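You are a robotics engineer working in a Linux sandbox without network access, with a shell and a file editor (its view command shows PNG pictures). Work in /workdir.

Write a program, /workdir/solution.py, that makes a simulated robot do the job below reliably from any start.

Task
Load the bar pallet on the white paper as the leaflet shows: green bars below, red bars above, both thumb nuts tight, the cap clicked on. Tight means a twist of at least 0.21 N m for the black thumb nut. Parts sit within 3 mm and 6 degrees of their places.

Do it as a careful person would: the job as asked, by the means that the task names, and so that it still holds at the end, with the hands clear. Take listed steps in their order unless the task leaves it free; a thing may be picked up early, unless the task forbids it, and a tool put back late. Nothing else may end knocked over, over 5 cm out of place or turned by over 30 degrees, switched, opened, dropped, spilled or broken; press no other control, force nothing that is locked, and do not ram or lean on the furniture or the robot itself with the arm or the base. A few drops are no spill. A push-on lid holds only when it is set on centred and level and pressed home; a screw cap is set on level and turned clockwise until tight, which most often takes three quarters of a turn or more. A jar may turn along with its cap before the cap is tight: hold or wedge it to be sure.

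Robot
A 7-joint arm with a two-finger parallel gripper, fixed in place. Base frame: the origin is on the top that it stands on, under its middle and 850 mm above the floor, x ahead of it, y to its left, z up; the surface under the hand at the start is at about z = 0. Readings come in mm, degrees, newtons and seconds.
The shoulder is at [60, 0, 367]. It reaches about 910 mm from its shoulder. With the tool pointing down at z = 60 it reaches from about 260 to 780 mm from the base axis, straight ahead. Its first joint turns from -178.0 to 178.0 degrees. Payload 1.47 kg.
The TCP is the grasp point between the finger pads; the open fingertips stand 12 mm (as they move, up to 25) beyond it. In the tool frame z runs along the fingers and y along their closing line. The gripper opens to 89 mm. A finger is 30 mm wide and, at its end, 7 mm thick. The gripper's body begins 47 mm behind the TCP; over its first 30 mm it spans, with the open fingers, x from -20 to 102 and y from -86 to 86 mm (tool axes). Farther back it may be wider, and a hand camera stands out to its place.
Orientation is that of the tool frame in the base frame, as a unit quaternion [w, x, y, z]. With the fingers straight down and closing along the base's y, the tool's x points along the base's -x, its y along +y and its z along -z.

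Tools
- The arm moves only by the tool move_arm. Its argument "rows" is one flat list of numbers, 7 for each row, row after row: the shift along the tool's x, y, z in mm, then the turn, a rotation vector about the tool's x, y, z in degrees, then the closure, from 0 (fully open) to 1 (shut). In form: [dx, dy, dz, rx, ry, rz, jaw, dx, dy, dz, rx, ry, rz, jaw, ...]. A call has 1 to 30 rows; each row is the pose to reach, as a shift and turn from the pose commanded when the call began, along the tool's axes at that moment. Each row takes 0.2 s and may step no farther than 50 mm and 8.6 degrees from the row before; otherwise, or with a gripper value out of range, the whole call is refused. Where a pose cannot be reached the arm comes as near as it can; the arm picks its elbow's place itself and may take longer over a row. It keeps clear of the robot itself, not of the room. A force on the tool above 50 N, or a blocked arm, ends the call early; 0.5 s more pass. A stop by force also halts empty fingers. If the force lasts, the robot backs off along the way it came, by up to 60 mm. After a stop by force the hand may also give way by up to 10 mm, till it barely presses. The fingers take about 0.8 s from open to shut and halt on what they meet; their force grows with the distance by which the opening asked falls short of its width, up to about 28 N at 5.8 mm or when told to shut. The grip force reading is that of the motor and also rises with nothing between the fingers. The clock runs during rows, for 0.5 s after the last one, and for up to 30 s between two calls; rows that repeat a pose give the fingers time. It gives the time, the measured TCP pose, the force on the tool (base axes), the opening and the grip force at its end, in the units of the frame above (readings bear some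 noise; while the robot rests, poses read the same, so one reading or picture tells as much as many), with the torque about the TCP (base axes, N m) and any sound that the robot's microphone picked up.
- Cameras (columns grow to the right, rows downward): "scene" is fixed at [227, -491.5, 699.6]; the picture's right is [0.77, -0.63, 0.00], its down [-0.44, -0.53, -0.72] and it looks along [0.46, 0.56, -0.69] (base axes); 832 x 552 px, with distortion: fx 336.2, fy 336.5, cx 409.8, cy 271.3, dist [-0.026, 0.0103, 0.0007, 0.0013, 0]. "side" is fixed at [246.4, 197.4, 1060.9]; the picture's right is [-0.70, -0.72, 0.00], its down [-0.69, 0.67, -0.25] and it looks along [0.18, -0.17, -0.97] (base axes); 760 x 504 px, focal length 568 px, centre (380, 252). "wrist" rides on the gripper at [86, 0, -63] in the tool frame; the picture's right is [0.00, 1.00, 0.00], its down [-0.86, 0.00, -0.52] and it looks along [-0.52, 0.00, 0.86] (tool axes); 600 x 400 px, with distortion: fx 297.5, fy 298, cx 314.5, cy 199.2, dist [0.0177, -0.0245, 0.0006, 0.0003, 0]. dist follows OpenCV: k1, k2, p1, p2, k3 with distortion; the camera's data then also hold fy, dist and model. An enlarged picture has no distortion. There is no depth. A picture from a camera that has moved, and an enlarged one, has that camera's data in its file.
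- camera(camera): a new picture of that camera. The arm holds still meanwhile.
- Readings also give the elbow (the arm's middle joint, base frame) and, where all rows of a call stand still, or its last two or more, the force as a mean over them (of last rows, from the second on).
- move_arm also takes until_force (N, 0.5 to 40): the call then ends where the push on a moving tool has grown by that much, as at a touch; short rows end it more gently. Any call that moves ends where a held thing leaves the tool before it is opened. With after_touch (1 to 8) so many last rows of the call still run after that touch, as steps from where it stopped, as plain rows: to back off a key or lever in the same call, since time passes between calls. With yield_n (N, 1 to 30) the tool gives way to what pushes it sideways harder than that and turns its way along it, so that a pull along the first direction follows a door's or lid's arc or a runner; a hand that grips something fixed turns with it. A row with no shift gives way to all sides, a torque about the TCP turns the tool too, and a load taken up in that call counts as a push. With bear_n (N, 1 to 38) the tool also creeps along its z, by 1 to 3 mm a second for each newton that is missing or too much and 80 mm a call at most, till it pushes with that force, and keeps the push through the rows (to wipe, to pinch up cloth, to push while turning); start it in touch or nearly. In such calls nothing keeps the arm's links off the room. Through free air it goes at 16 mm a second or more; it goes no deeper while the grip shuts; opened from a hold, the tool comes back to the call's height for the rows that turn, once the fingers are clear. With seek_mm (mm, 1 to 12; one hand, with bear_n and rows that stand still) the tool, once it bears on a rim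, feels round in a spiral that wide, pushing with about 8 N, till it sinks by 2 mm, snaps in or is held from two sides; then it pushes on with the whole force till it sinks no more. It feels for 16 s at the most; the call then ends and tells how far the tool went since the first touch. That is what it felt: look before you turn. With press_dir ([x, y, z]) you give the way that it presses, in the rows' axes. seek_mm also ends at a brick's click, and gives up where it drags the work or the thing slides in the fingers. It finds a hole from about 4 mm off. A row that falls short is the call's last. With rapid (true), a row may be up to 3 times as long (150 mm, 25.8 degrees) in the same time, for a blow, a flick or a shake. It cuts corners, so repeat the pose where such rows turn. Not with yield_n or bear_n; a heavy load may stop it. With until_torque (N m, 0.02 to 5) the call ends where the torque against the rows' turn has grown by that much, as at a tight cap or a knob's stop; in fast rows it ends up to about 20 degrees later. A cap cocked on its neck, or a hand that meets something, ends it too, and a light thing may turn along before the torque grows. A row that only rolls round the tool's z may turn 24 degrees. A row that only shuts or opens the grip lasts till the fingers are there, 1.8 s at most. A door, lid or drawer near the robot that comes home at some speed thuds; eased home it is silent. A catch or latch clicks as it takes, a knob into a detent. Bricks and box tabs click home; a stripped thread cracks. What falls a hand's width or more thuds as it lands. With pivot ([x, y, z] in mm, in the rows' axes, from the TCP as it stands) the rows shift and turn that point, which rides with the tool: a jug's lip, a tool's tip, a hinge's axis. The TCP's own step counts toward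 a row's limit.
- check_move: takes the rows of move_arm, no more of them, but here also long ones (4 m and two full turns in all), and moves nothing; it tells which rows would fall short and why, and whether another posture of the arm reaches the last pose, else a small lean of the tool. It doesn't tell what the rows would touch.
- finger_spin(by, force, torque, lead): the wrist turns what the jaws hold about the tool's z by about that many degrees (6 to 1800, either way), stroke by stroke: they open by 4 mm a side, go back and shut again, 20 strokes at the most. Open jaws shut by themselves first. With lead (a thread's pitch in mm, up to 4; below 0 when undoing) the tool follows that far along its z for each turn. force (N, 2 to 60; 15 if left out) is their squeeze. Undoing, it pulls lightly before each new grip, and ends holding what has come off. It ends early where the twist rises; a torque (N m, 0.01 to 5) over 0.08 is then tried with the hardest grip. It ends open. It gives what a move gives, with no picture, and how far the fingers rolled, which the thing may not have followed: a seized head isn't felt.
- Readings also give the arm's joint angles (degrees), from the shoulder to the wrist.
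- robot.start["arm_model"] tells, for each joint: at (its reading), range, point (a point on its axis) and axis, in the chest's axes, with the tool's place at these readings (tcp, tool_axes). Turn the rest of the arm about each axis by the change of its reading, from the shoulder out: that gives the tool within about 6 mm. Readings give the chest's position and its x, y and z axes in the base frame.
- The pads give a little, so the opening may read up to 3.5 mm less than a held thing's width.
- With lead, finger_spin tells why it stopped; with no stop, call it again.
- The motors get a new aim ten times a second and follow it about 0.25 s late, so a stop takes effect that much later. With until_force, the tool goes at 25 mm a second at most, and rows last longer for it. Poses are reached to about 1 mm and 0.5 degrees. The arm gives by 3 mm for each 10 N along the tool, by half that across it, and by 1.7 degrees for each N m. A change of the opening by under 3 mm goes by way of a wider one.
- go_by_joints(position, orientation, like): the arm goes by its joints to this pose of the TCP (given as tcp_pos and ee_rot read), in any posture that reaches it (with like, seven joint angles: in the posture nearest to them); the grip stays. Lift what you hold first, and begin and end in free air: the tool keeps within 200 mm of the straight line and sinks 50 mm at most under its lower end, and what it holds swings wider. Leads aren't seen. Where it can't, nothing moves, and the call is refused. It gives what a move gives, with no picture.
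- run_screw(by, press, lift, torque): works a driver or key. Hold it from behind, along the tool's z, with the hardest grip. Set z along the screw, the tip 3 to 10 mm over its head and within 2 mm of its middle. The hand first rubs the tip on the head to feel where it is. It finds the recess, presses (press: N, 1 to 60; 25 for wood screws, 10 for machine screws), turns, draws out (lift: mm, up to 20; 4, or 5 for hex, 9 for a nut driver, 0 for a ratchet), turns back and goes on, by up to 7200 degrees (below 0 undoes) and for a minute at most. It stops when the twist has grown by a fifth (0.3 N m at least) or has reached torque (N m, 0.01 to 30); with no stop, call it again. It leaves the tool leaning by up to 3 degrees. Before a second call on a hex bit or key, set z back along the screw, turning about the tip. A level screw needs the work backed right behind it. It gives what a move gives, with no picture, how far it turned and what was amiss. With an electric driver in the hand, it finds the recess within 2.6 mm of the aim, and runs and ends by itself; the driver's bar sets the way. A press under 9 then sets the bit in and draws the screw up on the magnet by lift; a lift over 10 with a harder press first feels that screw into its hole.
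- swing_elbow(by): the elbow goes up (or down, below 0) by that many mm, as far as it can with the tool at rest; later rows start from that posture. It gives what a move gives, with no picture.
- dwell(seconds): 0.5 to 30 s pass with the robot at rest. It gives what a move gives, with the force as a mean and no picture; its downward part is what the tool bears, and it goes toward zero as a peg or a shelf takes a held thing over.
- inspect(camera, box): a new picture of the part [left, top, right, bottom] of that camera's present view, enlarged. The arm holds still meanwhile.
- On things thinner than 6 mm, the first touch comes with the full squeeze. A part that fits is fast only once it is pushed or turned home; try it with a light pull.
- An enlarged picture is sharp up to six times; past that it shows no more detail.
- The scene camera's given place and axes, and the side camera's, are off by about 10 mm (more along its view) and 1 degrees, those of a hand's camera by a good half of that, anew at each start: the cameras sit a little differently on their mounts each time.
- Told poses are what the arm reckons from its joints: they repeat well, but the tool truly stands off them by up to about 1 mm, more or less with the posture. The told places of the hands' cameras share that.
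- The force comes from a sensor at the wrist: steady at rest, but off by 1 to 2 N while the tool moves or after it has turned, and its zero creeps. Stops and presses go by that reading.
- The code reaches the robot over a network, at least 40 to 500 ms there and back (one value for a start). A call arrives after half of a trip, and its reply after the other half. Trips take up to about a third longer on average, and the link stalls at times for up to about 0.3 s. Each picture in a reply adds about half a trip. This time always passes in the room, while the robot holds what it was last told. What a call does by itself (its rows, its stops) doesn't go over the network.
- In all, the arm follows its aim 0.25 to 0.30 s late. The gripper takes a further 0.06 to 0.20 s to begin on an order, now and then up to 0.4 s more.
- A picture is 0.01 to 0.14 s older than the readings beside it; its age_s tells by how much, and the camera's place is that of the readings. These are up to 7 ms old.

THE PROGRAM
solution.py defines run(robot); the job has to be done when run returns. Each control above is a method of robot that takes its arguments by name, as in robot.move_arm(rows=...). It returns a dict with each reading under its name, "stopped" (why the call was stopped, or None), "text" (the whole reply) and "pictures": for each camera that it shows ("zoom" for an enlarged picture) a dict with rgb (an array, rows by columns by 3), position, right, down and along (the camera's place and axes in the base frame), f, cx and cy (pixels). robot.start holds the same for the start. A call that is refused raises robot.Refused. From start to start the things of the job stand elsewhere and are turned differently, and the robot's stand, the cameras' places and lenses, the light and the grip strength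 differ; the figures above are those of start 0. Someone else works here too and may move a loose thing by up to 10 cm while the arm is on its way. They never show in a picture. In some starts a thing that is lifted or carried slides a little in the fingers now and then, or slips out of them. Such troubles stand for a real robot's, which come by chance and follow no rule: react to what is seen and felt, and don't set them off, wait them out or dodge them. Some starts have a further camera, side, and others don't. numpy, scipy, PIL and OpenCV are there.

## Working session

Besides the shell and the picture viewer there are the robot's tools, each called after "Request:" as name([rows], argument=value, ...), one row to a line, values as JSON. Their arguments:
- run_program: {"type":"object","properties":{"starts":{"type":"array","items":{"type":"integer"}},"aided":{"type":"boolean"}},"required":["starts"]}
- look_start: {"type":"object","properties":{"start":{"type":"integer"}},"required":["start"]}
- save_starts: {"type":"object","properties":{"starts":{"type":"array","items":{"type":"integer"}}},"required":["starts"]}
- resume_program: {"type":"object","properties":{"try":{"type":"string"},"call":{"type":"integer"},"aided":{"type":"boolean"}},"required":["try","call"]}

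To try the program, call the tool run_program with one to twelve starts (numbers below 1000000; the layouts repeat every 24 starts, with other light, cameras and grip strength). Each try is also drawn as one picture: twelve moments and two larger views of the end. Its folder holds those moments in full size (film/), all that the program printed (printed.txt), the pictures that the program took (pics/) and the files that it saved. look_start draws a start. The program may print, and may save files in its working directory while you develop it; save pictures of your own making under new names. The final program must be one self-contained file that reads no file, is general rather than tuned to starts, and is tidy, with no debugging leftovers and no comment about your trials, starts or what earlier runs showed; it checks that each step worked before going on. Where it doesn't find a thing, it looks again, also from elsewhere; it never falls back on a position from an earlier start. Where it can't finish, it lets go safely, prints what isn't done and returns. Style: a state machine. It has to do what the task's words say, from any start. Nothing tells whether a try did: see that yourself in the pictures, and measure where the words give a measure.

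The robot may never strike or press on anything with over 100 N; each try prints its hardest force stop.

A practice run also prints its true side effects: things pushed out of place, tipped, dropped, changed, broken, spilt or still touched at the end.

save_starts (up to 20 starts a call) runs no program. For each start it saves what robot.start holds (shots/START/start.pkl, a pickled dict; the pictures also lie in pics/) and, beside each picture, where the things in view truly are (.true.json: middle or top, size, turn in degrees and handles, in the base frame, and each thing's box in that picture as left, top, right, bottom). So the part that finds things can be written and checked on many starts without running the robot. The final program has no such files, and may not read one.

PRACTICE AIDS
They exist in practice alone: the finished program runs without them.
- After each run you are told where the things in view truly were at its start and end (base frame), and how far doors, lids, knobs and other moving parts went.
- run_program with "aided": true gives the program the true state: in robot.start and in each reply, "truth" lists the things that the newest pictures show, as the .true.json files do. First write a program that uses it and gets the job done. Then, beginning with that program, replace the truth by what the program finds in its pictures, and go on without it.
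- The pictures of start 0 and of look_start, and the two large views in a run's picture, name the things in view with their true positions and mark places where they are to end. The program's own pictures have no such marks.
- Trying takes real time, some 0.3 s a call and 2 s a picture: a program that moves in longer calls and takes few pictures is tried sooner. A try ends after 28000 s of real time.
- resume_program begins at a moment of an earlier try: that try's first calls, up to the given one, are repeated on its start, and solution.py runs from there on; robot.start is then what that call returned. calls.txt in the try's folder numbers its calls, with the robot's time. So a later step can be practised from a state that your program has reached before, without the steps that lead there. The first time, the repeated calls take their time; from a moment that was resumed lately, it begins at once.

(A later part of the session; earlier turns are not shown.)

```bash
cd /workdir; cat src/60_plan.py
```

```text
# ---------------------------------------------------------------- the work area and grasps

CRUISE = 165.0
# Per kind: width, opening to pick, opening to let go, and the height in the part at which the fingers aim.
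GRIP = {"green": (25, 38, 32, 0.5), "red": (25, 38, 32, 0.5), "divider": (50, 64, 58, -3.5),
        "strap": (50, 64, 58, -3.5), "nut": (32, 45, 41, 2.5), "cap": (20, 33, 28, 3.0),
        "pallet": (16, 60, 62, 6.0)}
EDGE_DEPTH = 40.0  # how far the fingers reach over the pallet's edge
LANDING = 35.0  # the pallet's tilt when its lower edge touches down
REGRIP_COST = 7.0  # of putting a part down to grip it anew
WOUND = -80.0  # the last joint's angle from which a nut's strokes have room
PIN_RADII = (218, 197, 218, 197, 218)  # the least distance from the base's axis at which each pin can be loaded
BULK = np.array([(104, 0, -66), (-68, 0, -110), (0, 62, -70), (0, -62, -70), (44, 0, -260), (-44, 0, -260)])


class Bench:
    """What is known of the work area."""

    def __init__(self, chain):
        self.chain = chain
        self.loose, self.pallet = [], None
        self.seated = []  # (kind, pin)
        self.area = chain.shoulder[None, :2].astype(np.float32)
        self.stations = []
        self.grounds, self.tray = [], None
        self.berth = None  # where the pallet is to be put, if it isn't to be loaded where it is
        self.home = None  # the place on the paper for a pallet that had tipped over

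    def widen(self, part):
        """Count the room above a part to the area in which the hand may work."""
        self.area = cv2.convexHull(np.vstack([self.area, part.corners[:, :2]]).astype(np.float32))[:, 0]

    def beyond(self, point):
        """How far a point lies outside the area."""
        return -cv2.pointPolygonTest(self.area, (float(point[0]), float(point[1])), True)

    def open_air(self, point):
        """The nearest place in which the hand, with all that it holds, can be turned freely."""
        a, b = self.stations[0], self.stations[-1]
        way = (b - a) * (1, 1, 0)
        spine = a + way * np.clip((point - a) @ way / max(way @ way, 1.0), 0, 1)
        aside = (point - spine) * (1, 1, 0)
        point = point - aside + unit(aside) * min(np.linalg.norm(aside), 100)
        return self.chain.within(point, 290, 640)

    def seat(self, kind, pin):
        return self.pallet.pose @ seat_on_pallet(kind, pin)

    def stack(self):
        return [Part(kind, self.seat(kind, pin)) for kind, pin in self.seated]

    def cover(self):
        return [part.corners for part in self.stack()]

    def in_stack(self, part):
        """Whether a sighting is only that of something already seated."""
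        if part.kind == "pallet":
            return False
        return any(kind == part.kind and gap(self.seat(kind, pin), part.pose) < (20 if kind in ROUND else 45)
                   and (kind in ROUND or abs(self.seat(kind, pin)[:3, 0] @ part.pose[:3, 0]) > 0.98)
                   for kind, pin in self.seated)

    def way_out(self, part):
        """The shift, away from the base, that brings a part out from under the robot's plate."""
        away = heading(self.chain.bearing(part.middle))
        for distance in range(0, 160, 10):
            points = (part.points + distance * away)[:, :2]
            if not ((points > PLATE[0, :2] - 10) & (points < PLATE[1, :2] + 10)).all(1).any():
                break
        return distance * away

    def next_step(self):
        """The kind of part that the leaflet asks for next and the pins still free for it."""
        for kind, _, pins in LEAFLET:
            free = [pin for pin in pins if (kind, pin) not in self.seated]
            if free:
                return kind, free
        return None, []

    def obstacles(self, but=None):
        parts = [part for part in [self.pallet] + self.loose + self.stack() if part and part is not but]
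        return np.vstack(STAND + [part.points for part in parts])

    def risk(self, tools, opening, points):
        """A cost for passing through tool poses; infinite where the hand doesn't fit or reach."""
        out = max(self.beyond(point) for tool in tools for point in carry(tool, BULK))
        room = min(hand_clearance(pose, opening, points) for pose in along(tools)) if out < 100 else 0
        cost = max(out - 45, 0) / 12 + max(5 - room, 0) / 2
        for tool in tools:
            joints = self.chain.posture(tool) if room > 1.2 else None
            if joints is None:
                return np.inf
            strain = (joints[3] - 172, abs(joints[4]) - 12, 6 - joints[5], abs(joints[6]) - 158)
            cost += np.maximum(strain, 0) @ (1 / 8, 1 / 25, 1 / 10, 1 / 10)
        return cost

    def beside(self, tool):
        """A pose next to one over the pallet, from which the camera sees the pins past a held plate."""
        sides = [shifted(tool, side * self.pallet.pose[:3, 1] + 10 * UP) for side in (70, -70)]
        return min(sides, key=lambda side: (self.chain.posture(side) is None, gap(side, self.open_air(side[:3, 3]))))

    def blocked(self, kind, pin):
        """Whether a loose part of the kind lies on or over a seat."""
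        to_seat = inverse(self.seat(kind, pin))
        return any((np.abs(carry(to_seat, part.points))[:, :2] < HALF[kind][:2]).all(1).any()
                   for part in self.loose if part.kind == kind)

    def placing(self, kind, held, pins, points, enough=0.3):
        """The cheapest (cost, pin, tool pose) that sets a held part on the pallet."""
        if kind in PLATES:
            points = points[points[:, 2] > self.seat(kind, pins[0])[2, 3] - 2]
        options = []
        for pin in (pin for pin in pins if not self.blocked(kind, pin)):
            for spin in range(0, 360, 30) if kind in ROUND else (0,):
                tool = self.seat(kind, pin) @ flat(0, 0, 0, spin) @ inverse(held)
                wrung = abs(wrap(self.chain.bearing(tool[:3, 3]) - yaw_of(tool)) - (WOUND if kind == "nut" else 0))
                options.append((max(wrung - 150, 0) / 10 + wrung / (120 if kind in ROUND else 900), pin, tool))
        best = (np.inf, None, None)
        for cost, pin, tool in sorted(options, key=lambda option: option[0]):
            if cost + enough >= best[0]:
                break
            cost += self.risk([tool, hover_over(tool, kind, held)], GRIP[kind][2], points)
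            if cost < best[0]:
                best = (cost, pin, tool)
        return best

    def plan(self, part, hand, barred, beat=np.inf):
        """The cheapest (cost, grasp) for a part. One that can't go straight on to a pin costs more."""
        kind, pins = part.kind, self.next_step()[1]
        points, everything = self.obstacles(part), self.obstacles()
        best = (beat, None)
        for cost, grasp in grasps(part):
            if cost + 0.2 >= best[0]:
                break
            tool = part.pose @ grasp
            hover = backed_off(tool)
            cost += 0 if alike(hover, hand, 25, 12) else 0.4
            direct = square(kind, grasp) and self.berth is None
            cost += 0 if direct else REGRIP_COST
            if (cost >= best[0] or any(alike(tool, other, 12, 7) for other in barred)
                    or hand_lowest(tool, GRIP[kind][0])[1] < part.corners[:, 2].min() + 9):
                continue
            cost += self.risk([tool, hover], GRIP[kind][1], points)
            if cost < best[0] and direct:
                cost += min(self.placing(kind, inverse(grasp), pins, everything)[0], REGRIP_COST)
            if cost < best[0]:
                best = (cost, grasp)
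        return best

    def tipped(self):
        return tilt_of(self.pallet.pose) > 30

    def propped(self):
        return PROPPED < tilt_of(self.pallet.pose) <= 30

    def leeway(self, middles, yaw):
        """By how much a pallet with its middle at these places is clear of the stand and within the hand's reach."""
        pose, middles = flat(0, 0, 0, yaw), middles[..., None, :2]
        radii = np.linalg.norm(middles + carry(pose, PINS)[:, :2] - self.chain.shoulder[:2], axis=-1)
        bulk = [(x, y, 0) for x in np.linspace(-96, 96, 13) for y in (-53, 53)]
        bulk += [(x, y, 0) for x in (-140, -120, 120, 140) for y in range(-8, 37, 11)]  # the hand at the end pins
        if self.tipped():
            landing = hinged(self.edge_side(), LANDING) @ self.edge_side()
            bulk += [(x, y, 0) for x in (-113, 113) for y in range(-42, 43, 14)]
            bulk += list(carry(landing, np.add(PINS, 20 * UP)))
        bulk = middles + carry(pose, bulk)[:, :2]
        outside = np.linalg.norm(np.maximum(np.maximum(PLATE[0, :2] - bulk, bulk - PLATE[1, :2]), 0), axis=-1)
        return np.min([(radii - PIN_RADII).min(-1), 690 - radii.max(-1), 4 * outside.min(-1) - 16], 0)

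    def ground_costs(self, grid, doubt):
        """For a grid of points on the table: what it costs to cover each, and whether a loose part lies there."""
        room, sight, white = np.stack([ground.at(grid) for ground in self.grounds], 1)
        free, seen = room > 5, (sight > 9).any(0)
        white, count = (cv2.GaussianBlur(layer.sum(0, dtype=float), (0, 0), 6) for layer in (white * free, free))
        white = white / np.maximum(count, 1e-9)
        near = np.linalg.norm(grid - grid.mean((0, 1)), axis=2) < 150
        grey = np.clip(np.percentile(white[near], 80) - white, 0, 0.3)
        cost, taken = ~free.any(0) * np.where(seen, 1 / 8, doubt) + grey / 300, np.zeros(grey.shape)

        def hull(points):
            return cv2.convexHull(((points - grid[0, 0])[:, :2] / 4).round().astype(np.int32))

        for part in self.loose:
            cv2.fillConvexPoly(taken, hull(part.corners), 1)
            if part.kind not in ROUND and part.corners[:, 2].min() > 2.5:  # it lies on a tray or a board
                cv2.polylines(cost, [hull(part.corners)], True, 1 / 8, 7)
        if self.propped():
            under = carry(self.pallet.pose, skin((-113, -65, 0), (113, 65, 0), 8))
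            cv2.fillConvexPoly(cost, hull(under[under[:, 2] > np.percentile(under[:, 2], 85)]), 1 / 8)
        if self.tray is not None:
            cost += ramp(np.abs(carry(inverse(self.tray), grid)).max(2) - TRAY_HALF, 10, -2) ** 2
        return cost, taken

    def berths(self, near, farthest, at_once=False):
        """Poses in which the pallet can be loaded, best first: on free, white ground and near a pose.

        Unless it is to go there at once, loose parts may lie there and it must have room to spare.
        """
        grid = ground_grid(near[:2, 3], farthest + 160)
        doubt, clearing, spare = (1 / 600, 99, -2) if at_once else (1 / 3000, 0.8, 8)
        layers, inner, core = self.ground_costs(grid, doubt), np.s_[40:-40, 40:-40], np.s_[farthest // 4:-farthest // 4]
        away, options = np.linalg.norm((grid - near[:3, 3])[inner][..., :2], axis=2), []
        for change in range(-180, 180, 6):
            yaw = yaw_of(near) + change
            footprint = (np.abs(carry(inverse(flat(*near[:2, 3], 0, yaw)), grid[core, core])) < (120, 73, 1)).all(2)
            cost, taken = (cv2.filter2D(layer, -1, footprint.astype(float))[inner] for layer in layers)
            cost += clearing * (taken > 0.5) + (away + 2 * abs(change)) / (120 if self.tipped() else 40)
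            cost[away > farthest] = 99
            short = 8 - self.leeway(grid[inner][cost < 18], yaw)
            cost[cost < 18] += np.where(short > 8 - spare, 99, np.maximum(short, 0) / 5)
            best = (cost < 18) & (cost <= cv2.erode(cost, np.ones((7, 7))))
            options += [(value, flat(*middle, yaw)) for value, middle in zip(cost[best], grid[inner][best])]
        return [pose for _, pose in sorted(options, key=lambda option: option[0])]

    def lying_at(self, pose, margin):
        """The loose parts within a margin of the room that the pallet takes at a pose."""
        half = np.add(HALF["pallet"][:2], margin)
        return [part for part in self.loose if (np.abs(carry(inverse(pose), part.points)[:, :2]) < half).all(1).any()]

    def raising(self):
        """Tool poses that take the tipped pallet by its upper edge, stand it on the lower one and lift it."""
        pose = self.pallet.pose @ self.edge_side()
        over, points = tilt_of(pose) - 90, self.obstacles()
        best = (np.inf, None)
        for lean, spin in itertools.product(np.linspace(over, 0, 9), (0, 180)):
            way = [hinged(pose, -over * share, PALLET_TOP) @ at_edge((over - lean) * (1 - share), spin)
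                   for share in np.linspace(0, 1, 11)]
            way.append(hand_down(self.chain.within(way[-1][:3, 3] * (1, 1, 0) + 230 * UP, 280, 600), yaw_of(way[-1])))
            cost = (over - lean) / 12 + self.risk([way[0] @ frame((0, 0, -70)), way[0]], GRIP["pallet"][1], points)
            cost += self.risk([way[5], way[-2], way[-1]], GRIP["pallet"][0], self.obstacles(self.pallet))
            if cost < best[0]:
                best = (cost, way)
        return best[1]

    def edge_side(self):
        """The turn of the pallet's frame that brings the tipped pallet's upper edge to its -y side."""
        return flat(0, 0, 0, 180 * (self.pallet.pose[2, 1] > 0.3))

    def edge_grip(self, spin):
        """The tipped pallet's pose in a hand that holds its upper edge."""
        return inverse(self.edge_side() @ at_edge(0, spin))

    def laying(self, berth, held):
        """Tool poses that lay the pallet on a berth: above it, with the lower edge down, and slid out from under it.

        The lower finger stays shallow as it slides out, or it would push the pallet and the paper away.
        """
        base = berth @ self.edge_side()
        tool, outward = hinged(base, LANDING) @ self.edge_side() @ inverse(held), -base[:3, 1]
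        return shifted(tool, 35 * outward + 42 * UP), tool, shifted(tool, 52 * outward - 9 * UP)

    def can_lay(self, berth, held, but=()):
        points = np.vstack(STAND + [part.points for part in self.loose if part not in but])
        return self.risk(self.laying(berth, held), GRIP["pallet"][2], points) < 6

    def over_pin(self, tool):
        return frame(self.chain.within(tool[:3, 3] + 90 * UP, 235, 680), tool[:3, :3])

    def pin_grip(self, berth):
        """In the pallet's frame, a tool pose at the middle pin that has room both here and on a berth, or None."""
        x, y, _ = PINS[2]
        tips = max([55.0] + [part.corners[:, 2].max() - self.pallet.middle[2] + 3 for part in self.stack()])
        points = np.vstack(STAND + [part.points for part in self.loose])
        grips = [hand_down((x, y, tips + tip_reach(10)), yaw) for yaw in (0, 180)]
        costs = [self.risk([self.over_pin(self.pallet.pose @ grip), self.pallet.pose @ grip, berth @ grip], 36, points)
                 for grip in grips]
        return grips[np.argmin(costs)] if min(costs) < np.inf else None

    def find_berth(self):
        """Where the pallet has to be put before it is loaded; None if it can stay."""
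        pose = self.pallet.pose
        if self.tipped():
            self.home = next((berth for berth in self.berths(pose, 160) for spin in (0, 180)
                              if self.can_lay(berth, self.edge_grip(spin), self.lying_at(berth, 14))), None)
            return self.home
        leeway = self.leeway(self.pallet.middle, yaw_of(pose))
        if self.seated:
            if leeway > -4 or self.next_step()[0] in ROUND:
                return None
        elif self.home is not None and gap(self.home, pose) > 50:
            pose = self.home
        elif leeway > 2 and not self.propped():
            return None
        return next((berth for berth in self.berths(pose, 120)[:20] if self.pin_grip(berth) is not None), None)

    def resting_places(self, kind, held, grounds):
        """Tool poses that put a held part down on free ground in easy reach, best first."""
        points, rest = self.obstacles(), put_down(kind, held)
        if self.berth is not None:
            points = np.vstack([points, carry(self.berth, skin((-135, -100, 0), (135, 100, 0), 10))])
        length, width, _ = HALF[kind]
        spine = np.outer(np.linspace(-1, 1, 9), (length - width, 0, 0))
        options = []
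        for radius, bearing in itertools.product(range(270, 660, 20), range(-120, 121, 3)):
            spot = self.chain.shoulder + radius * heading(bearing)
            out = max(self.beyond(spot), 0)
            for spin in range(0, 360, 45) if out < 70 else ():
                pose = flat(spot[0], spot[1], 0, bearing + spin)
                room = np.max([ground.at(carry(pose, spine))[0] for ground in grounds], 0).min() - width
                if room > 6 + out / 2:
                    options.append((max(35 - room, 0) / 6 + abs(radius - 430) / 80 + out / 25, pose))
        places = []
        for cost, pose in sorted(options, key=lambda option: option[0])[:600]:
            nearest = (np.abs(carry(inverse(pose), points))[:, :2] - (length, width)).max(1).min()
            if nearest > 16 and len(places) < 40:
                cost += self.risk([pose @ rest, backed_off(pose @ rest)], GRIP[kind][1], points)
                places += [(cost, pose @ rest)] * bool(cost < np.inf)
        return [tool for _, tool in sorted(places, key=lambda place: place[0])]


def put_down(kind, held):
    """The tool pose that rests a held part on the origin, as nearly upright as the hand can lean."""
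    axis, opening = held[:3, 2], GRIP[kind][1]
    for lean in np.arange(min(180 - tilt_of(held), 50), -4, -4):
        tool = hand_down((0, 0, 0), 0) @ frame(rotation=turn(lean * unit(np.cross(axis, -UP))))
        part = Part(kind, tool @ held)
        tips, body = hand_lowest(tool, opening)
        lowest = min(part.corners[:, 2].min(), tips)
        if body > lowest + 9:
            break
    return inverse(flat(*part.middle[:2], lowest, 0 if kind in ROUND else yaw_of(part.pose))) @ tool


def hinged(pose, tilt, level=0.0):
    """The pallet turned about the long edge on its +y side, at a level above its underside."""
    return pose @ frame((0, 65, level), turn((-tilt, 0, 0))) @ frame((0, -65, -level))


def at_edge(askew, spin):
    """In the pallet's frame, the tool that grips its -y edge with the fingers at an angle to it."""
    width = GRIP["pallet"][0]
    return (frame((0, -65, 0), turn((askew - 90, 0, 0)))
            @ flat(0, 0.4 * askew - width / 2, EDGE_DEPTH - tip_reach(width), spin))


def along(tools, spacing=14):
    """Poses on the straight ways between tool poses."""
    poses = [tools[0]]
    for a, b in zip(tools, tools[1:]):
        count = int(np.linalg.norm(b[:3, 3] - a[:3, 3]) / spacing) + 1
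        poses += [shifted(a, (b[:3, 3] - a[:3, 3]) * k / count) for k in range(1, count + 1)]
    return poses


def backed_off(tool):
    """A tool pose drawn back along the fingers up to the cruising height."""
    return tool @ frame((0, 0, min((CRUISE - tool[2, 3]) / tool[2, 2], -60)))


def hover_over(tool, kind, held):
    """A tool pose raised till the held part is clear above the pins."""
    lowest = Part(kind, tool @ held).corners[:, 2].min()
    return shifted(tool, UP * (PINS[0][2] + (30 if kind in ROUND else 16) - lowest))


def square(kind, grasp):
    """Whether a part held like this can be put on a pin without a new grip.

    A bar that is held far from its hole jams on the pin.
    """
    lean, pads = 180 - tilt_of(grasp), carry(grasp, (0, 0, 19))
    if kind in BARS and abs(pads[0] - BAR_HOLE) > 28:
        return False
    return abs(grasp[2, 1]) < 0.07 and lean < (3.5 if kind in ROUND else 32)


@functools.lru_cache(maxsize=None)
def ways_to_grip(kind):
    """Tool poses in the part's frame, and what each costs wherever the part lies."""
    width, opening, _, tip = GRIP[kind]
    if kind in BARS:
        options = itertools.product((0, 180), (0, 8, -8, 16, -16, 24, -24, 34, -34), (0, 10, -10, 18, -18),
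                                    (14, 24, 4, 34, -6, -22, -36))
    elif kind in PLATES:
        options = itertools.product((0, 180), (0, 7, -7, 14, -14, 21, -21, 28, -28), (0, 10, -10), range(-40, 41, 10))
    else:
        options = itertools.product(range(0, 360, 15), range(-180, 180, 10), (0,), (0,))
    poses, costs = [], []
    for spin, pitch, roll, offset in options:
        rotation = hand_down((0, 0, 0), spin)[:3, :3] @ turn((0, pitch, 0)) @ turn((roll, 0, 0))
        sag = 15 * abs(rotation[2, 0]) + (opening / 2 + 7) * abs(rotation[2, 1]) * (kind in BARS)
        height = tip if kind in ROUND else max(tip, sag - (8 if kind in BARS else 5))
        poses.append(frame((offset, 0, height), rotation) @ frame((0, 0, -tip_reach(width))))
        costs.append(abs(pitch) / (6 if kind in ROUND else 16) + abs(roll) / 3
                     + abs(offset - (BAR_HOLE if kind in BARS else 0)) / 14)
    return np.array(poses), np.array(costs)


def grasps(part):
    """(cost, tool pose in the part's frame), cheapest first, with the fingertips above what the part lies on."""
    width, opening = GRIP[part.kind][:2]
    poses, costs = ways_to_grip(part.kind)
    level = np.degrees(np.arctan2(part.pose[2, 1], part.pose[2, 0])) if part.kind in ROUND else 0
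    tools = part.pose @ flat(0, 0, 0, level) @ poses
    slope, roll, down = np.abs(tools[:, 2, 0]), np.abs(tools[:, 2, 1]), np.clip(-tools[:, 2, 2], 1e-3, 1)
    room = tools[:, 2] @ (0, 0, tip_reach(width), 1) - (opening / 2 + 7) * roll - part.corners[:, 2].min()
    lean = np.degrees(np.arccos(down))
    if part.kind in ROUND:
        # A leaning finger takes the part with its lower corner.
        aside = np.clip(15 - (room - 1.5 - 4 * down) / np.maximum(slope, 1e-3), 0, 10)
        depth = np.minimum(4, (room - 1.5 - (15 - aside) * slope) / down)
        tools[:, :3, 3] += (aside * np.sign(tools[:, 2, 0]))[:, None] * tools[:, :3, 0]
        tools[:, :3, 3] += depth[:, None] * tools[:, :3, 2]
        costs, fits = costs + (lean / 42) ** 2 + aside / 12 + (4 - depth) / 4, (lean < 56) & (depth > 0.3)
    else:
        short = np.maximum(15 * slope - room + (-1.5 if part.kind in PLATES else 1), 0)
        tools[:, 2, 3] += short
        costs, fits = costs + lean / 16 + short, (lean < 48) & (short < (2.5 if part.kind in PLATES else 5))
    costs = costs + 8 * roll
    return [(costs[k], inverse(part.pose) @ tools[k]) for k in np.argsort(costs) if fits[k]]
```

```bash
cd /workdir; grep -n "^[A-Z]" runs/027_start69/log.txt | sed -n 18,62p | tr '\n' ' '; awk '/^ALIGN/{n++} n>=4&&n<=7' runs/027_start69/log.txt | grep -v " camera \| inspect " | cut -c1-200 | head -60
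```

```text
170:PICK green 176:ALIGN green 185:INSERT green 189:CHECK green 195:CHOOSE green 197:APPROACH green 202:PICK green 208:ALIGN green 214:ALIGN green 220:ALIGN green 226:ALIGN green 232:ALIGN green 238:ALIGN green 244:ALIGN green 250:ALIGN green 256:ALIGN green 262:ALIGN green 268:ALIGN green 275:INSERT green 279:CHECK green 285:CHOOSE green 287:APPROACH green 292:PICK green 299:ALIGN green 308:INSERT green 312:CHECK green 318:CHOOSE green 320:APPROACH green 325:PICK green 331:ALIGN green 339:INSERT green 348:CHECK green 354:CHOOSE green 356:APPROACH divider 363:PICK divider 369:ALIGN divider 377:INSERT divider 381:CHECK divider 387:CHOOSE divider 389:APPROACH red 394:PICK red 401:ALIGN red 409:INSERT red 413:CHECK red 419:CHOOSE red ALIGN green
   #165 324s go_by_ [305.5  85.2 171.9] F [ 0.2  0.5 -2. ] o 24.7  [ 18 -27   0 172   3  32 -26]  
   #166 325s move_a [304.7  84.8 151.8] F [-0.1  0.2 -2. ] o 24.7    
  held [14.4 -0.7 24.6  0.  -0.2 -0.1] 0.9
  pallet True [256.6 152.7  -0.7] y131.6 t0.1 0.89
ALIGN green
   #169 329s go_by_ [246.1 142.5 165.2] F [-0.2 -0.2 -1.6] o 24.7  [ 37 -31   0 175   0  35  -4]  
   #170 330s move_a [246.2 142.  145.1] F [-0.5  0.  -1.8] o 24.7    
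  held [ 7.  -0.6 31.8 -0.3 -3.5 -0.7] 0.86
  pallet True [256.8 152.7  -0.7] y131.6 t0.1 0.88
ALIGN green
   #173 333s go_by_ [305.1  85.2 171.6] F [ 0.1  0.  -2.1] o 24.7  [ 19 -28   0 173   3  32 -25]  
   #174 334s move_a [304.   84.7 151.3] F [ 0.1  0.  -1.9] o 24.7    
  held [14.6 -0.9 24.6  0.2 -0.1 -0.1] 0.92
  pallet True [256.5 152.7  -0.7] y131.5 t0.1 0.88
ALIGN green
   #177 338s go_by_ [245.8 142.8 165.3] F [-0.2 -0.3 -1.6] o 24.7  [ 37 -31   1 175   1  35  -4]  
   #178 339s move_a [245.9 142.2 145.1] F [ 0.  -0.1 -1.9] o 24.7    
  held [ 6.9 -0.7 31.5 -0.3 -3.5 -0.7] 0.84
  pallet True [256.5 152.8  -0.6] y131.6 t0.1 0.9
```

```bash
cd /workdir; sed -n 318,354p runs/027_start69/log.txt | grep -v " camera \| inspect " | cut -c1-200; grep -h -A1 "^CHECK" runs/02[0-7]*/log.txt >/dev/null; for k in green red divider strap cap; do echo $k; cat runs/02[0-7]*/log.txt | awk -v k=$k '/^[A-Z]/{s=$1; kk=$2} s=="CHECK"&&kk==k&&/on pin/{print $3}' | grep -v None | sort -n | awk '{a[int($1*2+100.5)]++} END{for(i=80;i<130;i++) if(a[i]) printf "%.1f:%d ", (i-100)/2, a[i]; print ""}'; done
```

```text
CHOOSE green
  target green [356.4 -52.8  14.7] y-136.2 t0.2 0.73 tool [346.3 -62.6  40. ] y43.8 t0.2 cpu 0.9
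APPROACH green
   #236 423s go_by_ [334.5  93.2 199.3] F [-0.4 -0.5  0.1] o 32.4  [ 18 -23   1 163   0  40 157]  
   #237 428s go_by_ [346.4 -63.  165. ] F [-1.7 -1.4  1. ] o 32.4  [-12 -15  -1 164   0  32 -56]  
  target green [356.7 -53.9  15.2] y-136.0 t0.7 0.78 tool [346.5 -63.8  40.5] y44.0 t0.7 cpu 1.0
PICK green
   #240 433s move_a [346.3 -64.6  82.2] F [-1.8 -1.5  0.8] o 38.4    
   #242 436s move_a [346.7 -63.6  40.1] F [ 0.6  0.1 -0.5] o 38.4 {'until_force': 7}   
   #243 437s move_a [347.1 -63.4  40.3] F [0.7 0.4 0. ] o 24.7    
   #244 438s move_a [345.8 -63.8  69.7] F [ 0.1  0.2 -2.5] o 24.7    
   #245 440s move_a [344.5 -64.8 164.8] F [ 0.1  0.1 -1.8] o 24.7    
ALIGN green
   #246 443s go_by_ [237.8 229.2 199.9] F [ 0.2 -0.2 -2. ] o 24.7  [ 51 -23   2 163   1  40  15]  
   #247 444s go_by_ [191.8 205.5 165.3] F [ 0.2 -0.3 -1.7] o 24.7  [ 56 -28   1 173   1  34  15]  
   #248 445s move_a [191.5 205.1 145.2] F [-0.1  0.2 -1.4] o 24.7    
  held [13.  -0.7 28.2 -0.  -0.  -0.2] 0.85
  pallet True [256.3 153.2  -0.5] y131.5 t0.1 0.89
  pin 4 goal [192.5 205.5  52.1] y41.3 t0.1
INSERT green
   #251 448s move_a [192.4 205.6 137.7] F [-0.1  0.  -1.7] o 24.7    
   #252 450s move_a [192.5 205.6 114.4] F [ 0.5 -0.1 -1.6] o 24.7 {'until_force': 7}  STOP stopped in row 7: touchw's line, as far along as the tool got 
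   #253 457s move_a [192.9 205.4 112. ] F [-0.5  0.1 -1.7] o 24.7 {'wig': 1}   
   #254 458s move_a [192.9 205.4 115.1] F [-0.1 -0.3 -1.7] o 24.7    
   #255 459s move_a [192.1 204.7 102.8] F [-1.5  0.5 -5.9] o 24.7 {'until_force': 11}  STOP stopped in row 5: touchw's line, as far along as the tool got 
   #256 466s move_a [193.2 205.8 102.6] F [-1.2  0.4  2.7] o 24.7 {'wig': 1}   
   #257 467s move_a [191.6 205.  103.2] F [-1.6  1.  -6.2] o 24.7    
   #258 469s move_a [191.7 205.2 102.1] F [-3.5 -0.1 -3.6] o 24.7 {'until_force': 11}  STOP stopped in row 3: touchw's line, as far along as the tool got 
CHECK green
   #259 470s move_a [191.5 205.3 102.1] F [0.1 0.3 0.2] o 32.4    
   #260 472s move_a [192.9 204.9 166.1] F [ 0.4  0.3 -0.6] o 32.4    
  pallet True [249.3 146.7  -0.5] y125.5 t0.0 0.86
  on pin 3.7 ((0.71), [0.2, -1.7])
CHOOSE green
green
-2.0:4 -1.5:22 -1.0:50 -0.5:87 0.0:78 0.5:22 1.0:16 1.5:3 2.0:1 2.5:1 3.5:1 13.5:1 
red
-2.0:2 -1.5:17 -1.0:52 -0.5:136 0.0:53 0.5:10 1.0:2 1.5:1 2.5:1 4.0:1 
divider
0.0:6 0.5:19 1.0:17 1.5:9 2.0:4 
strap
-0.5:2 0.0:18 0.5:16 1.0:8 1.5:6 2.5:1 3.0:1 3.5:1 4.5:1 
cap
0.5:1 1.0:14 1.5:24 2.0:10 2.5:2 3.0:5 3.5:1 
```

```bash
cd /workdir; for d in runs/02[0-7]*; do awk -v d=$d '/^[A-Z]/{s=$1; kk=$2} s=="CHECK"&&/on pin/&&$3!="None"&&(($3>1.4&&kk!="cap"&&kk!="divider")||$3>2.1){print d, kk, $0}' $d/log.txt; done; ls runs/027_start80; cat runs/027_start80/printed.txt
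```

```text
runs/020_start12 nut   on pin 1.7 ((0.93), [-3.0, 0.3])
runs/020_start18 strap   on pin 4.3 ((0.9), [0.8, -0.4])
runs/020_start6 cap   on pin 2.3 ((1.0), [0.4, -0.9])
runs/020_start8 green   on pin 2.6 ((0.6), [-0.6, -1.0])
runs/021_start53 green   on pin 2.0 ((0.74), [-0.3, -0.1])
runs/021_start53 strap   on pin 1.7 ((0.92), [0.6, -0.4])
runs/021_start53 nut   on pin 1.6 ((0.98), [0.4, 0.8])
runs/021_start59 strap   on pin 2.9 ((0.92), [0.4, -0.5])
runs/023_start73 strap   on pin 3.7 ((0.91), [0.8, -0.6])
runs/024_start79 green   on pin 13.5 ((0.37), [0.6, 0.5])
runs/027_start69 green   on pin 3.7 ((0.71), [0.2, -1.7])
runs/027_start69 divider   on pin 2.2 ((0.75), [0.5, -0.7])
runs/027_start69 red   on pin 2.7 ((0.73), [0.2, -0.0])
runs/027_start69 red   on pin 3.9 ((0.79), [0.4, 0.3])
runs/027_start69 red   on pin 1.6 ((0.9), [-0.1, 0.5])
runs/027_start69 strap   on pin 2.6 ((0.92), [0.7, 0.4])
runs/027_start80 cap   on pin 3.2 ((1.0), [0.1, -0.6])
runs/027_start80 cap   on pin 3.4 ((1.0), [-1.1, -1.0])
runs/027_start80 cap   on pin 3.0 ((0.98), [-0.3, -0.5])
runs/027_start80 cap   on pin 3.2 ((0.99), [-1.2, -0.6])
runs/027_start80 cap   on pin 3.1 ((1.0), [-0.0, -0.6])
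runs/027_start80 cap   on pin 3.1 ((0.99), [-1.1, -0.8])
runs/027_start80 cap   on pin 2.7 ((0.99), [0.1, -0.6])
runs/027_start85 strap   on pin 1.6 ((0.92), [1.2, -0.6])
calls.txt
film
film.png
log.txt
pics
printed.txt
solution.py
state132.pkl
state155.pkl
state176.pkl
state197.pkl
state231.pkl
state255.pkl
state277.pkl
state297.pkl
state323.pkl
state348.pkl
state368.pkl
state423.pkl
state474.pkl
state533.pkl
state562.pkl
state596.pkl
state636.pkl
state671.pkl
state711.pkl
state744.pkl
state780.pkl
views.pkl
Done: the pallet is loaded, both nuts are tight and the cap has clicked on.
```

```bash
cd /workdir; awk '/^INSERT cap/{t=1} t{print} /^SURVEY/{if(t)exit}' runs/027_start80/log.txt | grep -v " camera \| inspect " | cut -c1-220;  for s in 81 86 89; do awk '/^INSERT cap/{t=1} t{print} /^CHOOSE/{if(t)exit}' runs/027_start$s/log.txt | grep -v " camera \| inspect " | cut -c1-220; done
```

```text
INSERT cap
   #551 1127s move_a [246.5 144.9 123.3] F [-0.4  0.1  0. ] o 19.7    
   #552 1130s move_a [247.4 145.6 111.7] F [-0.3  0.   0.8] o 19.7 {'until_force': 4}  STOP stopped in row 9: touchw's line, as far along as the tool got 
PRESS cap
   #553 1132s move_a [248.2 146.5 104.1] F [0.6 0.6 2.1] o 19.7 {'until_force': 24}  STOP stopped in row 9: touchw's line, as far along as the tool got 
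   #554 1133s move_a [247.9 146.  105.5] F [ 2.2  2.3 -0.7] o 19.7    
   #555 1135s move_a [247.9 146.3 103.7] F [0.6 1.1 4.4] o 19.7 {'until_force': 32}  STOP stopped in row 7: touchw's line, as far along as the tool got 
   #556 1136s move_a [247.9 146.1 105.7] F [ 1.9  2.3 -0.5] o 19.7    
   #557 1138s move_a [248.3 146.7 102.4] F [-6.9 -1.3 29.6] o 19.7 {'until_force': 36}   {'heard': 'snap'}
CHECK cap
   #558 1141s move_a [248.5 146.6 103.9] F [ 0.3 -0.2  0.1] o 28.3    
   #559 1142s move_a [246.7 145.4 156.6] F [ 0.2 -0.1  0.4] o 28.3    
  pallet True [258.3 154.9  -0.6] y131.2 t0.2 0.94
  on pin 3.2 ((1.0), [0.1, -0.6])
SURVEY cap
INSERT cap
   #484 1026s move_a [ 452.8 -204.7  124.6] F [-0.1 -0.1  0.2] o 20.0    
   #485 1028s move_a [ 452.9 -204.6  112.6] F [0.5 0.3 0.9] o 20.0 {'until_force': 4}  STOP stopped in row 10: touchw's line, as far along as the tool got 
PRESS cap
   #486 1031s move_a [ 455.3 -205.3  103.9] F [-4.4  1.8 18.7] o 20.0 {'until_force': 24}   {'heard': 'snap'}
CHECK cap
   #487 1032s move_a [ 455.  -205.2  103.9] F [-0.2  0.2  0.1] o 28.0    
   #488 1034s move_a [ 453.2 -204.8  155.9] F [0.  0.1 0. ] o 28.0    
  pallet False [ 453.1 -219.3   -0.6] y1.0 t0.2 0.59
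  on pin 1.8 ((0.99), [0.4, -0.2])
CHOOSE cap
INSERT cap
   #672 1405s move_a [349.8  13.3 125.5] F [ 0.2 -0.2  0. ] o 19.9    
   #673 1408s move_a [350.7  13.6 112.9] F [0.7 0.3 1.1] o 19.9 {'until_force': 4}  STOP stopped in row 10: touchw's line, as far along as the tool got 
PRESS cap
   #674 1411s move_a [352.4  13.5 103.2] F [-3.   0.9 21.1] o 19.5 {'until_force': 24}   {'heard': 'snap'}
CHECK cap
   #675 1413s move_a [351.6  13.4 103.4] F [ 0.1  0.  -0.1] o 27.7    
   #676 1414s move_a [349.4  13.  157. ] F [-0.1  0.  -0.1] o 27.7    
  pallet True [357.3   1.2  -0.5] y35.0 t0.1 0.96
  on pin 0.9 ((1.0), [1.3, -0.1])
CHOOSE cap
INSERT cap
   #630 1335s move_a [203.3 350.1 124. ] F [ 0.2  0.6 -0.8] o 20.0    
   #631 1338s move_a [203.8 351.3 111.2] F [-0.1  1.3  1.4] o 20.0 {'until_force': 4}  STOP stopped in row 9: touchw's line, as far along as the tool got 
PRESS cap
   #632 1340s move_a [203.5 351.1 106.7] F [-0.5 -1.8  6.4] o 19.5 {'until_force': 24}  STOP stopped in row 9: touchw's line, as far along as the tool got 
   #633 1341s move_a [203.7 350.4 110.1] F [ 0.2  1.7 -0.6] o 19.5    
   #634 1344s move_a [204.  352.2 103.2] F [-3.5 -6.1 24.6] o 19.5 {'until_force': 32}   {'heard': 'snap'}
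CHECK cap
   #635 1346s move_a [204.1 352.2 103.2] F [-0.3 -0.1  0.2] o 28.5    
   #636 1347s move_a [203.5 350.4 155.4] F [-0.1 -0.1  0.1] o 28.5    
  pallet True [218.4 350.   -1.6] y88.0 t0.2 0.56
  on pin 0.9 ((0.97), [0.9, 0.3])
CHOOSE cap
```

```bash
cd /workdir; awk '/^CHOOSE/{n++} n==9' runs/027_start82/log.txt | grep -v " camera \| inspect " | sed "s/'until_force': /uf/; s/STOP stopped in row/row/; s/: touchw.*//" | cut -c1-130 | head -90
```

```text
CHOOSE red
  target red [ 160.5 -345.7   14.6] y90.0 t0.1 0.72 tool [ 160.4 -331.7   40. ] y-90.0 t0.1 cpu 0.1
APPROACH red
   #237 418s go_by_ [ 160.1 -332.3  164.8] F [-0.2  0.1 -0.1] o 32.3  [-73  -5   0 154   0  31  16]  
  target red [ 159.9 -345.1   13.2] y89.9 t0.6 0.76 tool [ 159.9 -331.4   38.8] y-90.1 t0.6 cpu 0.4
PICK red
   #240 422s move_a [ 160.5 -332.5   80.7] F [-0.2  0.1 -0.1] o 38.4    
   #242 424s move_a [ 159.6 -332.2   38.9] F [ 0.1  0.  -0.1] o 38.4 {uf7}   
   #243 426s move_a [ 159.8 -331.9   38.9] F [0.9 0.8 0.2] o 25.0    
   #244 427s move_a [ 160.1 -332.    69.3] F [-0.1  0.1 -1.8] o 25.0    
   #245 429s move_a [ 160.2 -333.1  165.1] F [ 0.  -0.2 -1.5] o 25.0    
ALIGN red
   #246 431s go_by_ [ 368.5 -205.7  165.8] F [ 0.3  0.  -1.7] o 25.0  [-50  -1  16 149   1  32  55]  
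   #247 432s move_a [ 368.2 -205.7  146.5] F [ 0.2  0.  -1.6] o 25.0    
  held [15.6 -0.3 23.3  0.   0.1 -0.2] 1.0
  pallet True [ 450.1 -218.1   -0.4] y0.5 t0.2 0.91
  pin 0 goal [ 368.  -203.3   80.7] y-89.7 t0.3
INSERT red
   #250 434s move_a [ 367.7 -204.1  133. ] F [ 0.   0.2 -1.5] o 25.0    
   #251 436s move_a [ 368.3 -203.3  110.9] F [-0.7  0.3  0.6] o 25.0 {uf7}  row 7
   #252 443s move_a [ 367.8 -203.6  108.5] F [ 0.   0.2 -1.7] o 25.0 {'wig': 1}   
   #253 444s move_a [ 368.5 -203.5  112.2] F [-0.6  0.1 -1.5] o 25.0    
   #254 445s move_a [ 368.5 -203.5  110.8] F [-0.4  0.5  0.2] o 25.0 {uf11}  row 3
   #255 452s move_a [ 368.3 -203.2  108.4] F [ 0.9  0.4 -1.4] o 25.0 {'wig': 1}   
   #256 453s move_a [ 368.4 -203.1  111.7] F [ 0.7 -0.1 -1.9] o 25.0    
   #257 454s move_a [ 368.5 -203.4  110.7] F [-0.5  0.4  0.8] o 25.0 {uf11}  row 3
   #258 455s move_a [ 368.3 -203.4  114.8] F [ 0.3  0.2 -1.5] o 25.0    
   #259 457s move_a [ 368.6 -203.9  143.7] F [ 0.1 -0.1 -1.5] o 25.0 {uf9}   
ALIGN red
   #260 458s move_a [ 368.5 -203.9  144. ] F [ 0.1 -0.2 -1.6] o 25.0    
  held [15.1 -0.4 22.9 -0.   0.2 -0. ] 1.0
  pallet True [ 451.3 -217.5   -0.4] y-0.1 t0.2 0.91
  pin 0 goal [ 369.3 -202.5   80.3] y-90.1 t0.3
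INSERT red
   #263 460s move_a [ 369.6 -203.3  132.1] F [-0.1 -0.1 -1.4] o 25.0    
   #264 462s move_a [ 369.7 -202.8  110.9] F [-0.1  0.1 -1.4] o 25.0 {uf7}  row 7
   #265 469s move_a [ 369.9 -202.9  108.6] F [-0.9  0.  -1.7] o 25.0 {'wig': 1}   
   #266 470s move_a [ 369.6 -202.8  112.1] F [ 0.1 -0.2 -1.6] o 25.0    
   #267 471s move_a [ 369.7 -202.8  109.9] F [-0.4  0.3 -1.8] o 25.0 {uf11}  row 3
   #268 478s move_a [ 369.4 -202.9  108.4] F [ 0.2  0.2 -1.5] o 25.0 {'wig': 1}   
   #269 479s move_a [ 369.5 -203.3  111.8] F [-0.1  0.5 -1.5] o 25.0    
   #270 480s move_a [ 369.7 -203.2  111.1] F [-0.9  0.6  0.7] o 25.0 {uf11}  row 3
   #271 481s move_a [ 369.4 -203.3  114.5] F [ 0.   0.  -1.7] o 25.0    
   #272 483s move_a [ 369.6 -202.1  143.9] F [ 0.   0.  -1.8] o 25.0 {uf9}   
ALIGN red
   #273 484s move_a [ 369.4 -202.1  143.6] F [-0.2 -0.1 -1.6] o 25.0    
  held [15.4 -0.2 22.9 -0.1  0.3  0. ] 1.0
  pallet True [ 451.  -217.5   -0.4] y-0.2 t0.2 0.92
  pin 0 goal [ 369.1 -202.1   80.3] y-90.1 t0.3
INSERT red
   #276 486s move_a [ 369.7 -202.4  132.2] F [ 0.   0.  -1.5] o 25.0    
   #277 488s move_a [ 369.4 -202.1  110.6] F [-1.   0.3  0.5] o 25.0 {uf7}  row 7
   #278 495s move_a [ 369.5 -202.3  107.8] F [-0.6 -0.9 -1.2] o 25.0 {'wig': 1}   
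   #279 496s move_a [ 369.2 -202.   111.2] F [-0.3 -0.6 -2. ] o 25.0    
   #280 497s move_a [ 369.5 -202.1  110.9] F [-0.8  0.5  0.8] o 25.0 {uf11}  row 3
   #281 504s move_a [ 369.5 -202.2  108.6] F [-0.1 -0.2 -1.5] o 25.0 {'wig': 1}   
   #282 505s move_a [ 369.3 -202.   111.8] F [ 0.1 -0.1 -1.4] o 25.0    
   #283 506s move_a [ 369.4 -202.3  110.8] F [-0.7  0.4  0.7] o 25.0 {uf11}  row 3
   #284 507s move_a [ 369.5 -202.3  114.6] F [-0.2 -0.1 -1.6] o 25.0    
   #285 509s move_a [ 369.2 -201.8  143.4] F [-0.1 -0.1 -1.8] o 25.0 {uf9}   
ALIGN red
   #286 510s move_a [ 369.1 -201.9  143.2] F [ 0.   0.1 -1.8] o 25.0    
  held [15.2 -0.1 22.8 -0.1  0.3  0. ] 1.0
  pallet True [ 451.1 -217.6   -0.4] y-0.2 t0.2 0.91
  pin 0 goal [ 369.2 -202.3   80.3] y-90.1 t0.4
INSERT red
   #289 512s move_a [ 369.2 -201.9  132. ] F [ 0.1  0.2 -1.6] o 25.0    
   #290 514s move_a [ 369.3 -202.3  110.4] F [-0.2 -0.4 -2. ] o 25.0 {uf7}  row 7
   #291 521s move_a [ 369.  -202.3  108.3] F [ 0.  -0.2 -1.8] o 25.0 {'wig': 1}   
   #292 523s move_a [ 369.3 -201.6  111.3] F [-0.1 -1.9 -1.7] o 25.0    
   #293 524s move_a [ 369.3 -201.9  109.7] F [-0.3 -0.9 -2.1] o 25.0 {uf11}  row 3
   #294 531s move_a [ 369.2 -200.8  108.5] F [ 2.2  1.6 -1.2] o 25.0 {'wig': 1}   
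   #295 532s move_a [ 368.8 -201.3  110.8] F [ 1.4  0.8 -2.7] o 25.0    
   #296 533s move_a [ 369.8 -201.9  110.3] F [ 2.1 -0.4 -1.2] o 25.0 {uf11}  row 2
   #297 534s move_a [ 369.6 -201.4  114.1] F [ 3.4  0.3 -2.8] o 25.0    
   #298 536s move_a [ 369.3 -201.5  143.4] F [-0.1  0.  -1.6] o 25.0 {uf9}   
ALIGN red
   #299 537s move_a [ 369.1 -201.5  143.7] F [ 0.   0.1 -1.4] o 25.0    
  held [15.4 -0.6 22.3 -0.2  0.3  0. ] 1.0
  pallet True [ 452.9 -217.2   -0.4] y-0.8 t0.2 0.88
  pin 0 goal [ 370.8 -200.8   79.8] y-90.8 t0.4
INSERT red
   #302 539s move_a [ 370.4 -199.6  131.8] F [-0.3 -0.3 -1.7] o 25.0    
   #303 541s move_a [ 371.6 -201.1  110.4] F [ 1.1 -1.7 -0.6] o 25.0 {uf7}  row 7
   #304 548s move_a [ 371.6 -201.   110.3] F [ 0.8 -1.1  4.7] o 25.0 {'wig': 1}   
   #305 549s move_a [ 371.4 -200.9  110.6] F [ 2.9 -2.6 -2.6] o 25.0    
   #306 550s move_a [ 371.5 -201.1  110.3] F [ 0.7 -1.2  0.9] o 25.0 {uf11}  row 3
   #307 557s move_a [ 370.4 -199.7  108. ] F [-0.5  2.  -2.1] o 25.0 {'wig': 1}   
   #308 558s move_a [ 370.5 -199.5  110.7] F [ 0.1  1.3 -2.1] o 25.0    
   #309 559s move_a [ 370.8 -199.4  110.4] F [-0.4  1.1  0.6] o 25.0 {uf11}  row 3
```

```bash
cd /workdir; cat > tmp/w.py <<'E'
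import glob,re,numpy as np,collections
R=[]
for f in sorted(glob.glob('runs/02[0-7]*/log.txt')):
    seq=None
    for l in open(f):
        if re.match('[A-Z]',l):
            if seq and len(seq)>3:
                base=seq[0][1]
                for i,s in enumerate(seq):
                    if s[2] and i+2<len(seq): R.append((kind,s[1]-base,seq[i-1][0]-seq[i+2][0],seq[i-1][0]-s[0]))
            seq=[] if l.startswith('INSERT') else None; kind=l.split()[1] if len(l.split())>1 else ''
        elif seq is not None:
            m=re.search(r'move_a \[(.*?)\] F \[(.*?)\]',l)
            if m: seq.append((float(m[1].split()[2]),float(m[2].split()[2]),'wig' in l))
for ks in (('green','red'),('divider','strap'),('nut',),('cap',)):
    print(ks)
    for lo,hi in ((-9,-1),(-1,1),(1,2),(2,3),(3,5),(5,30)):
        r=[x for x in R if x[0] in ks and lo<=x[1]<hi]
        if r: print('  dF',lo,hi,'n',len(r),'next touch same height',sum(x[2]<1.5 for x in r),'sunk in wiggle %.1f'%np.mean([x[3] for x in r]))
E
python3 tmp/w.py
```

```text
('green', 'red')
  dF -9 -1 n 2 next touch same height 2 sunk in wiggle 2.0
  dF -1 1 n 172 next touch same height 81 sunk in wiggle 2.4
  dF 1 2 n 7 next touch same height 3 sunk in wiggle 2.1
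  dF 3 5 n 2 next touch same height 2 sunk in wiggle 0.1
  dF 5 30 n 17 next touch same height 15 sunk in wiggle 0.2
('divider', 'strap')
  dF -1 1 n 6 next touch same height 0 sunk in wiggle 2.3
  dF 1 2 n 2 next touch same height 0 sunk in wiggle 2.2
  dF 3 5 n 1 next touch same height 0 sunk in wiggle 1.9
  dF 5 30 n 1 next touch same height 1 sunk in wiggle 0.2
('nut',)
  dF -1 1 n 16 next touch same height 0 sunk in wiggle 2.2
  dF 3 5 n 1 next touch same height 1 sunk in wiggle 0.6
  dF 5 30 n 2 next touch same height 2 sunk in wiggle 0.2
('cap',)
  dF -1 1 n 2 next touch same height 0 sunk in wiggle 2.2
```

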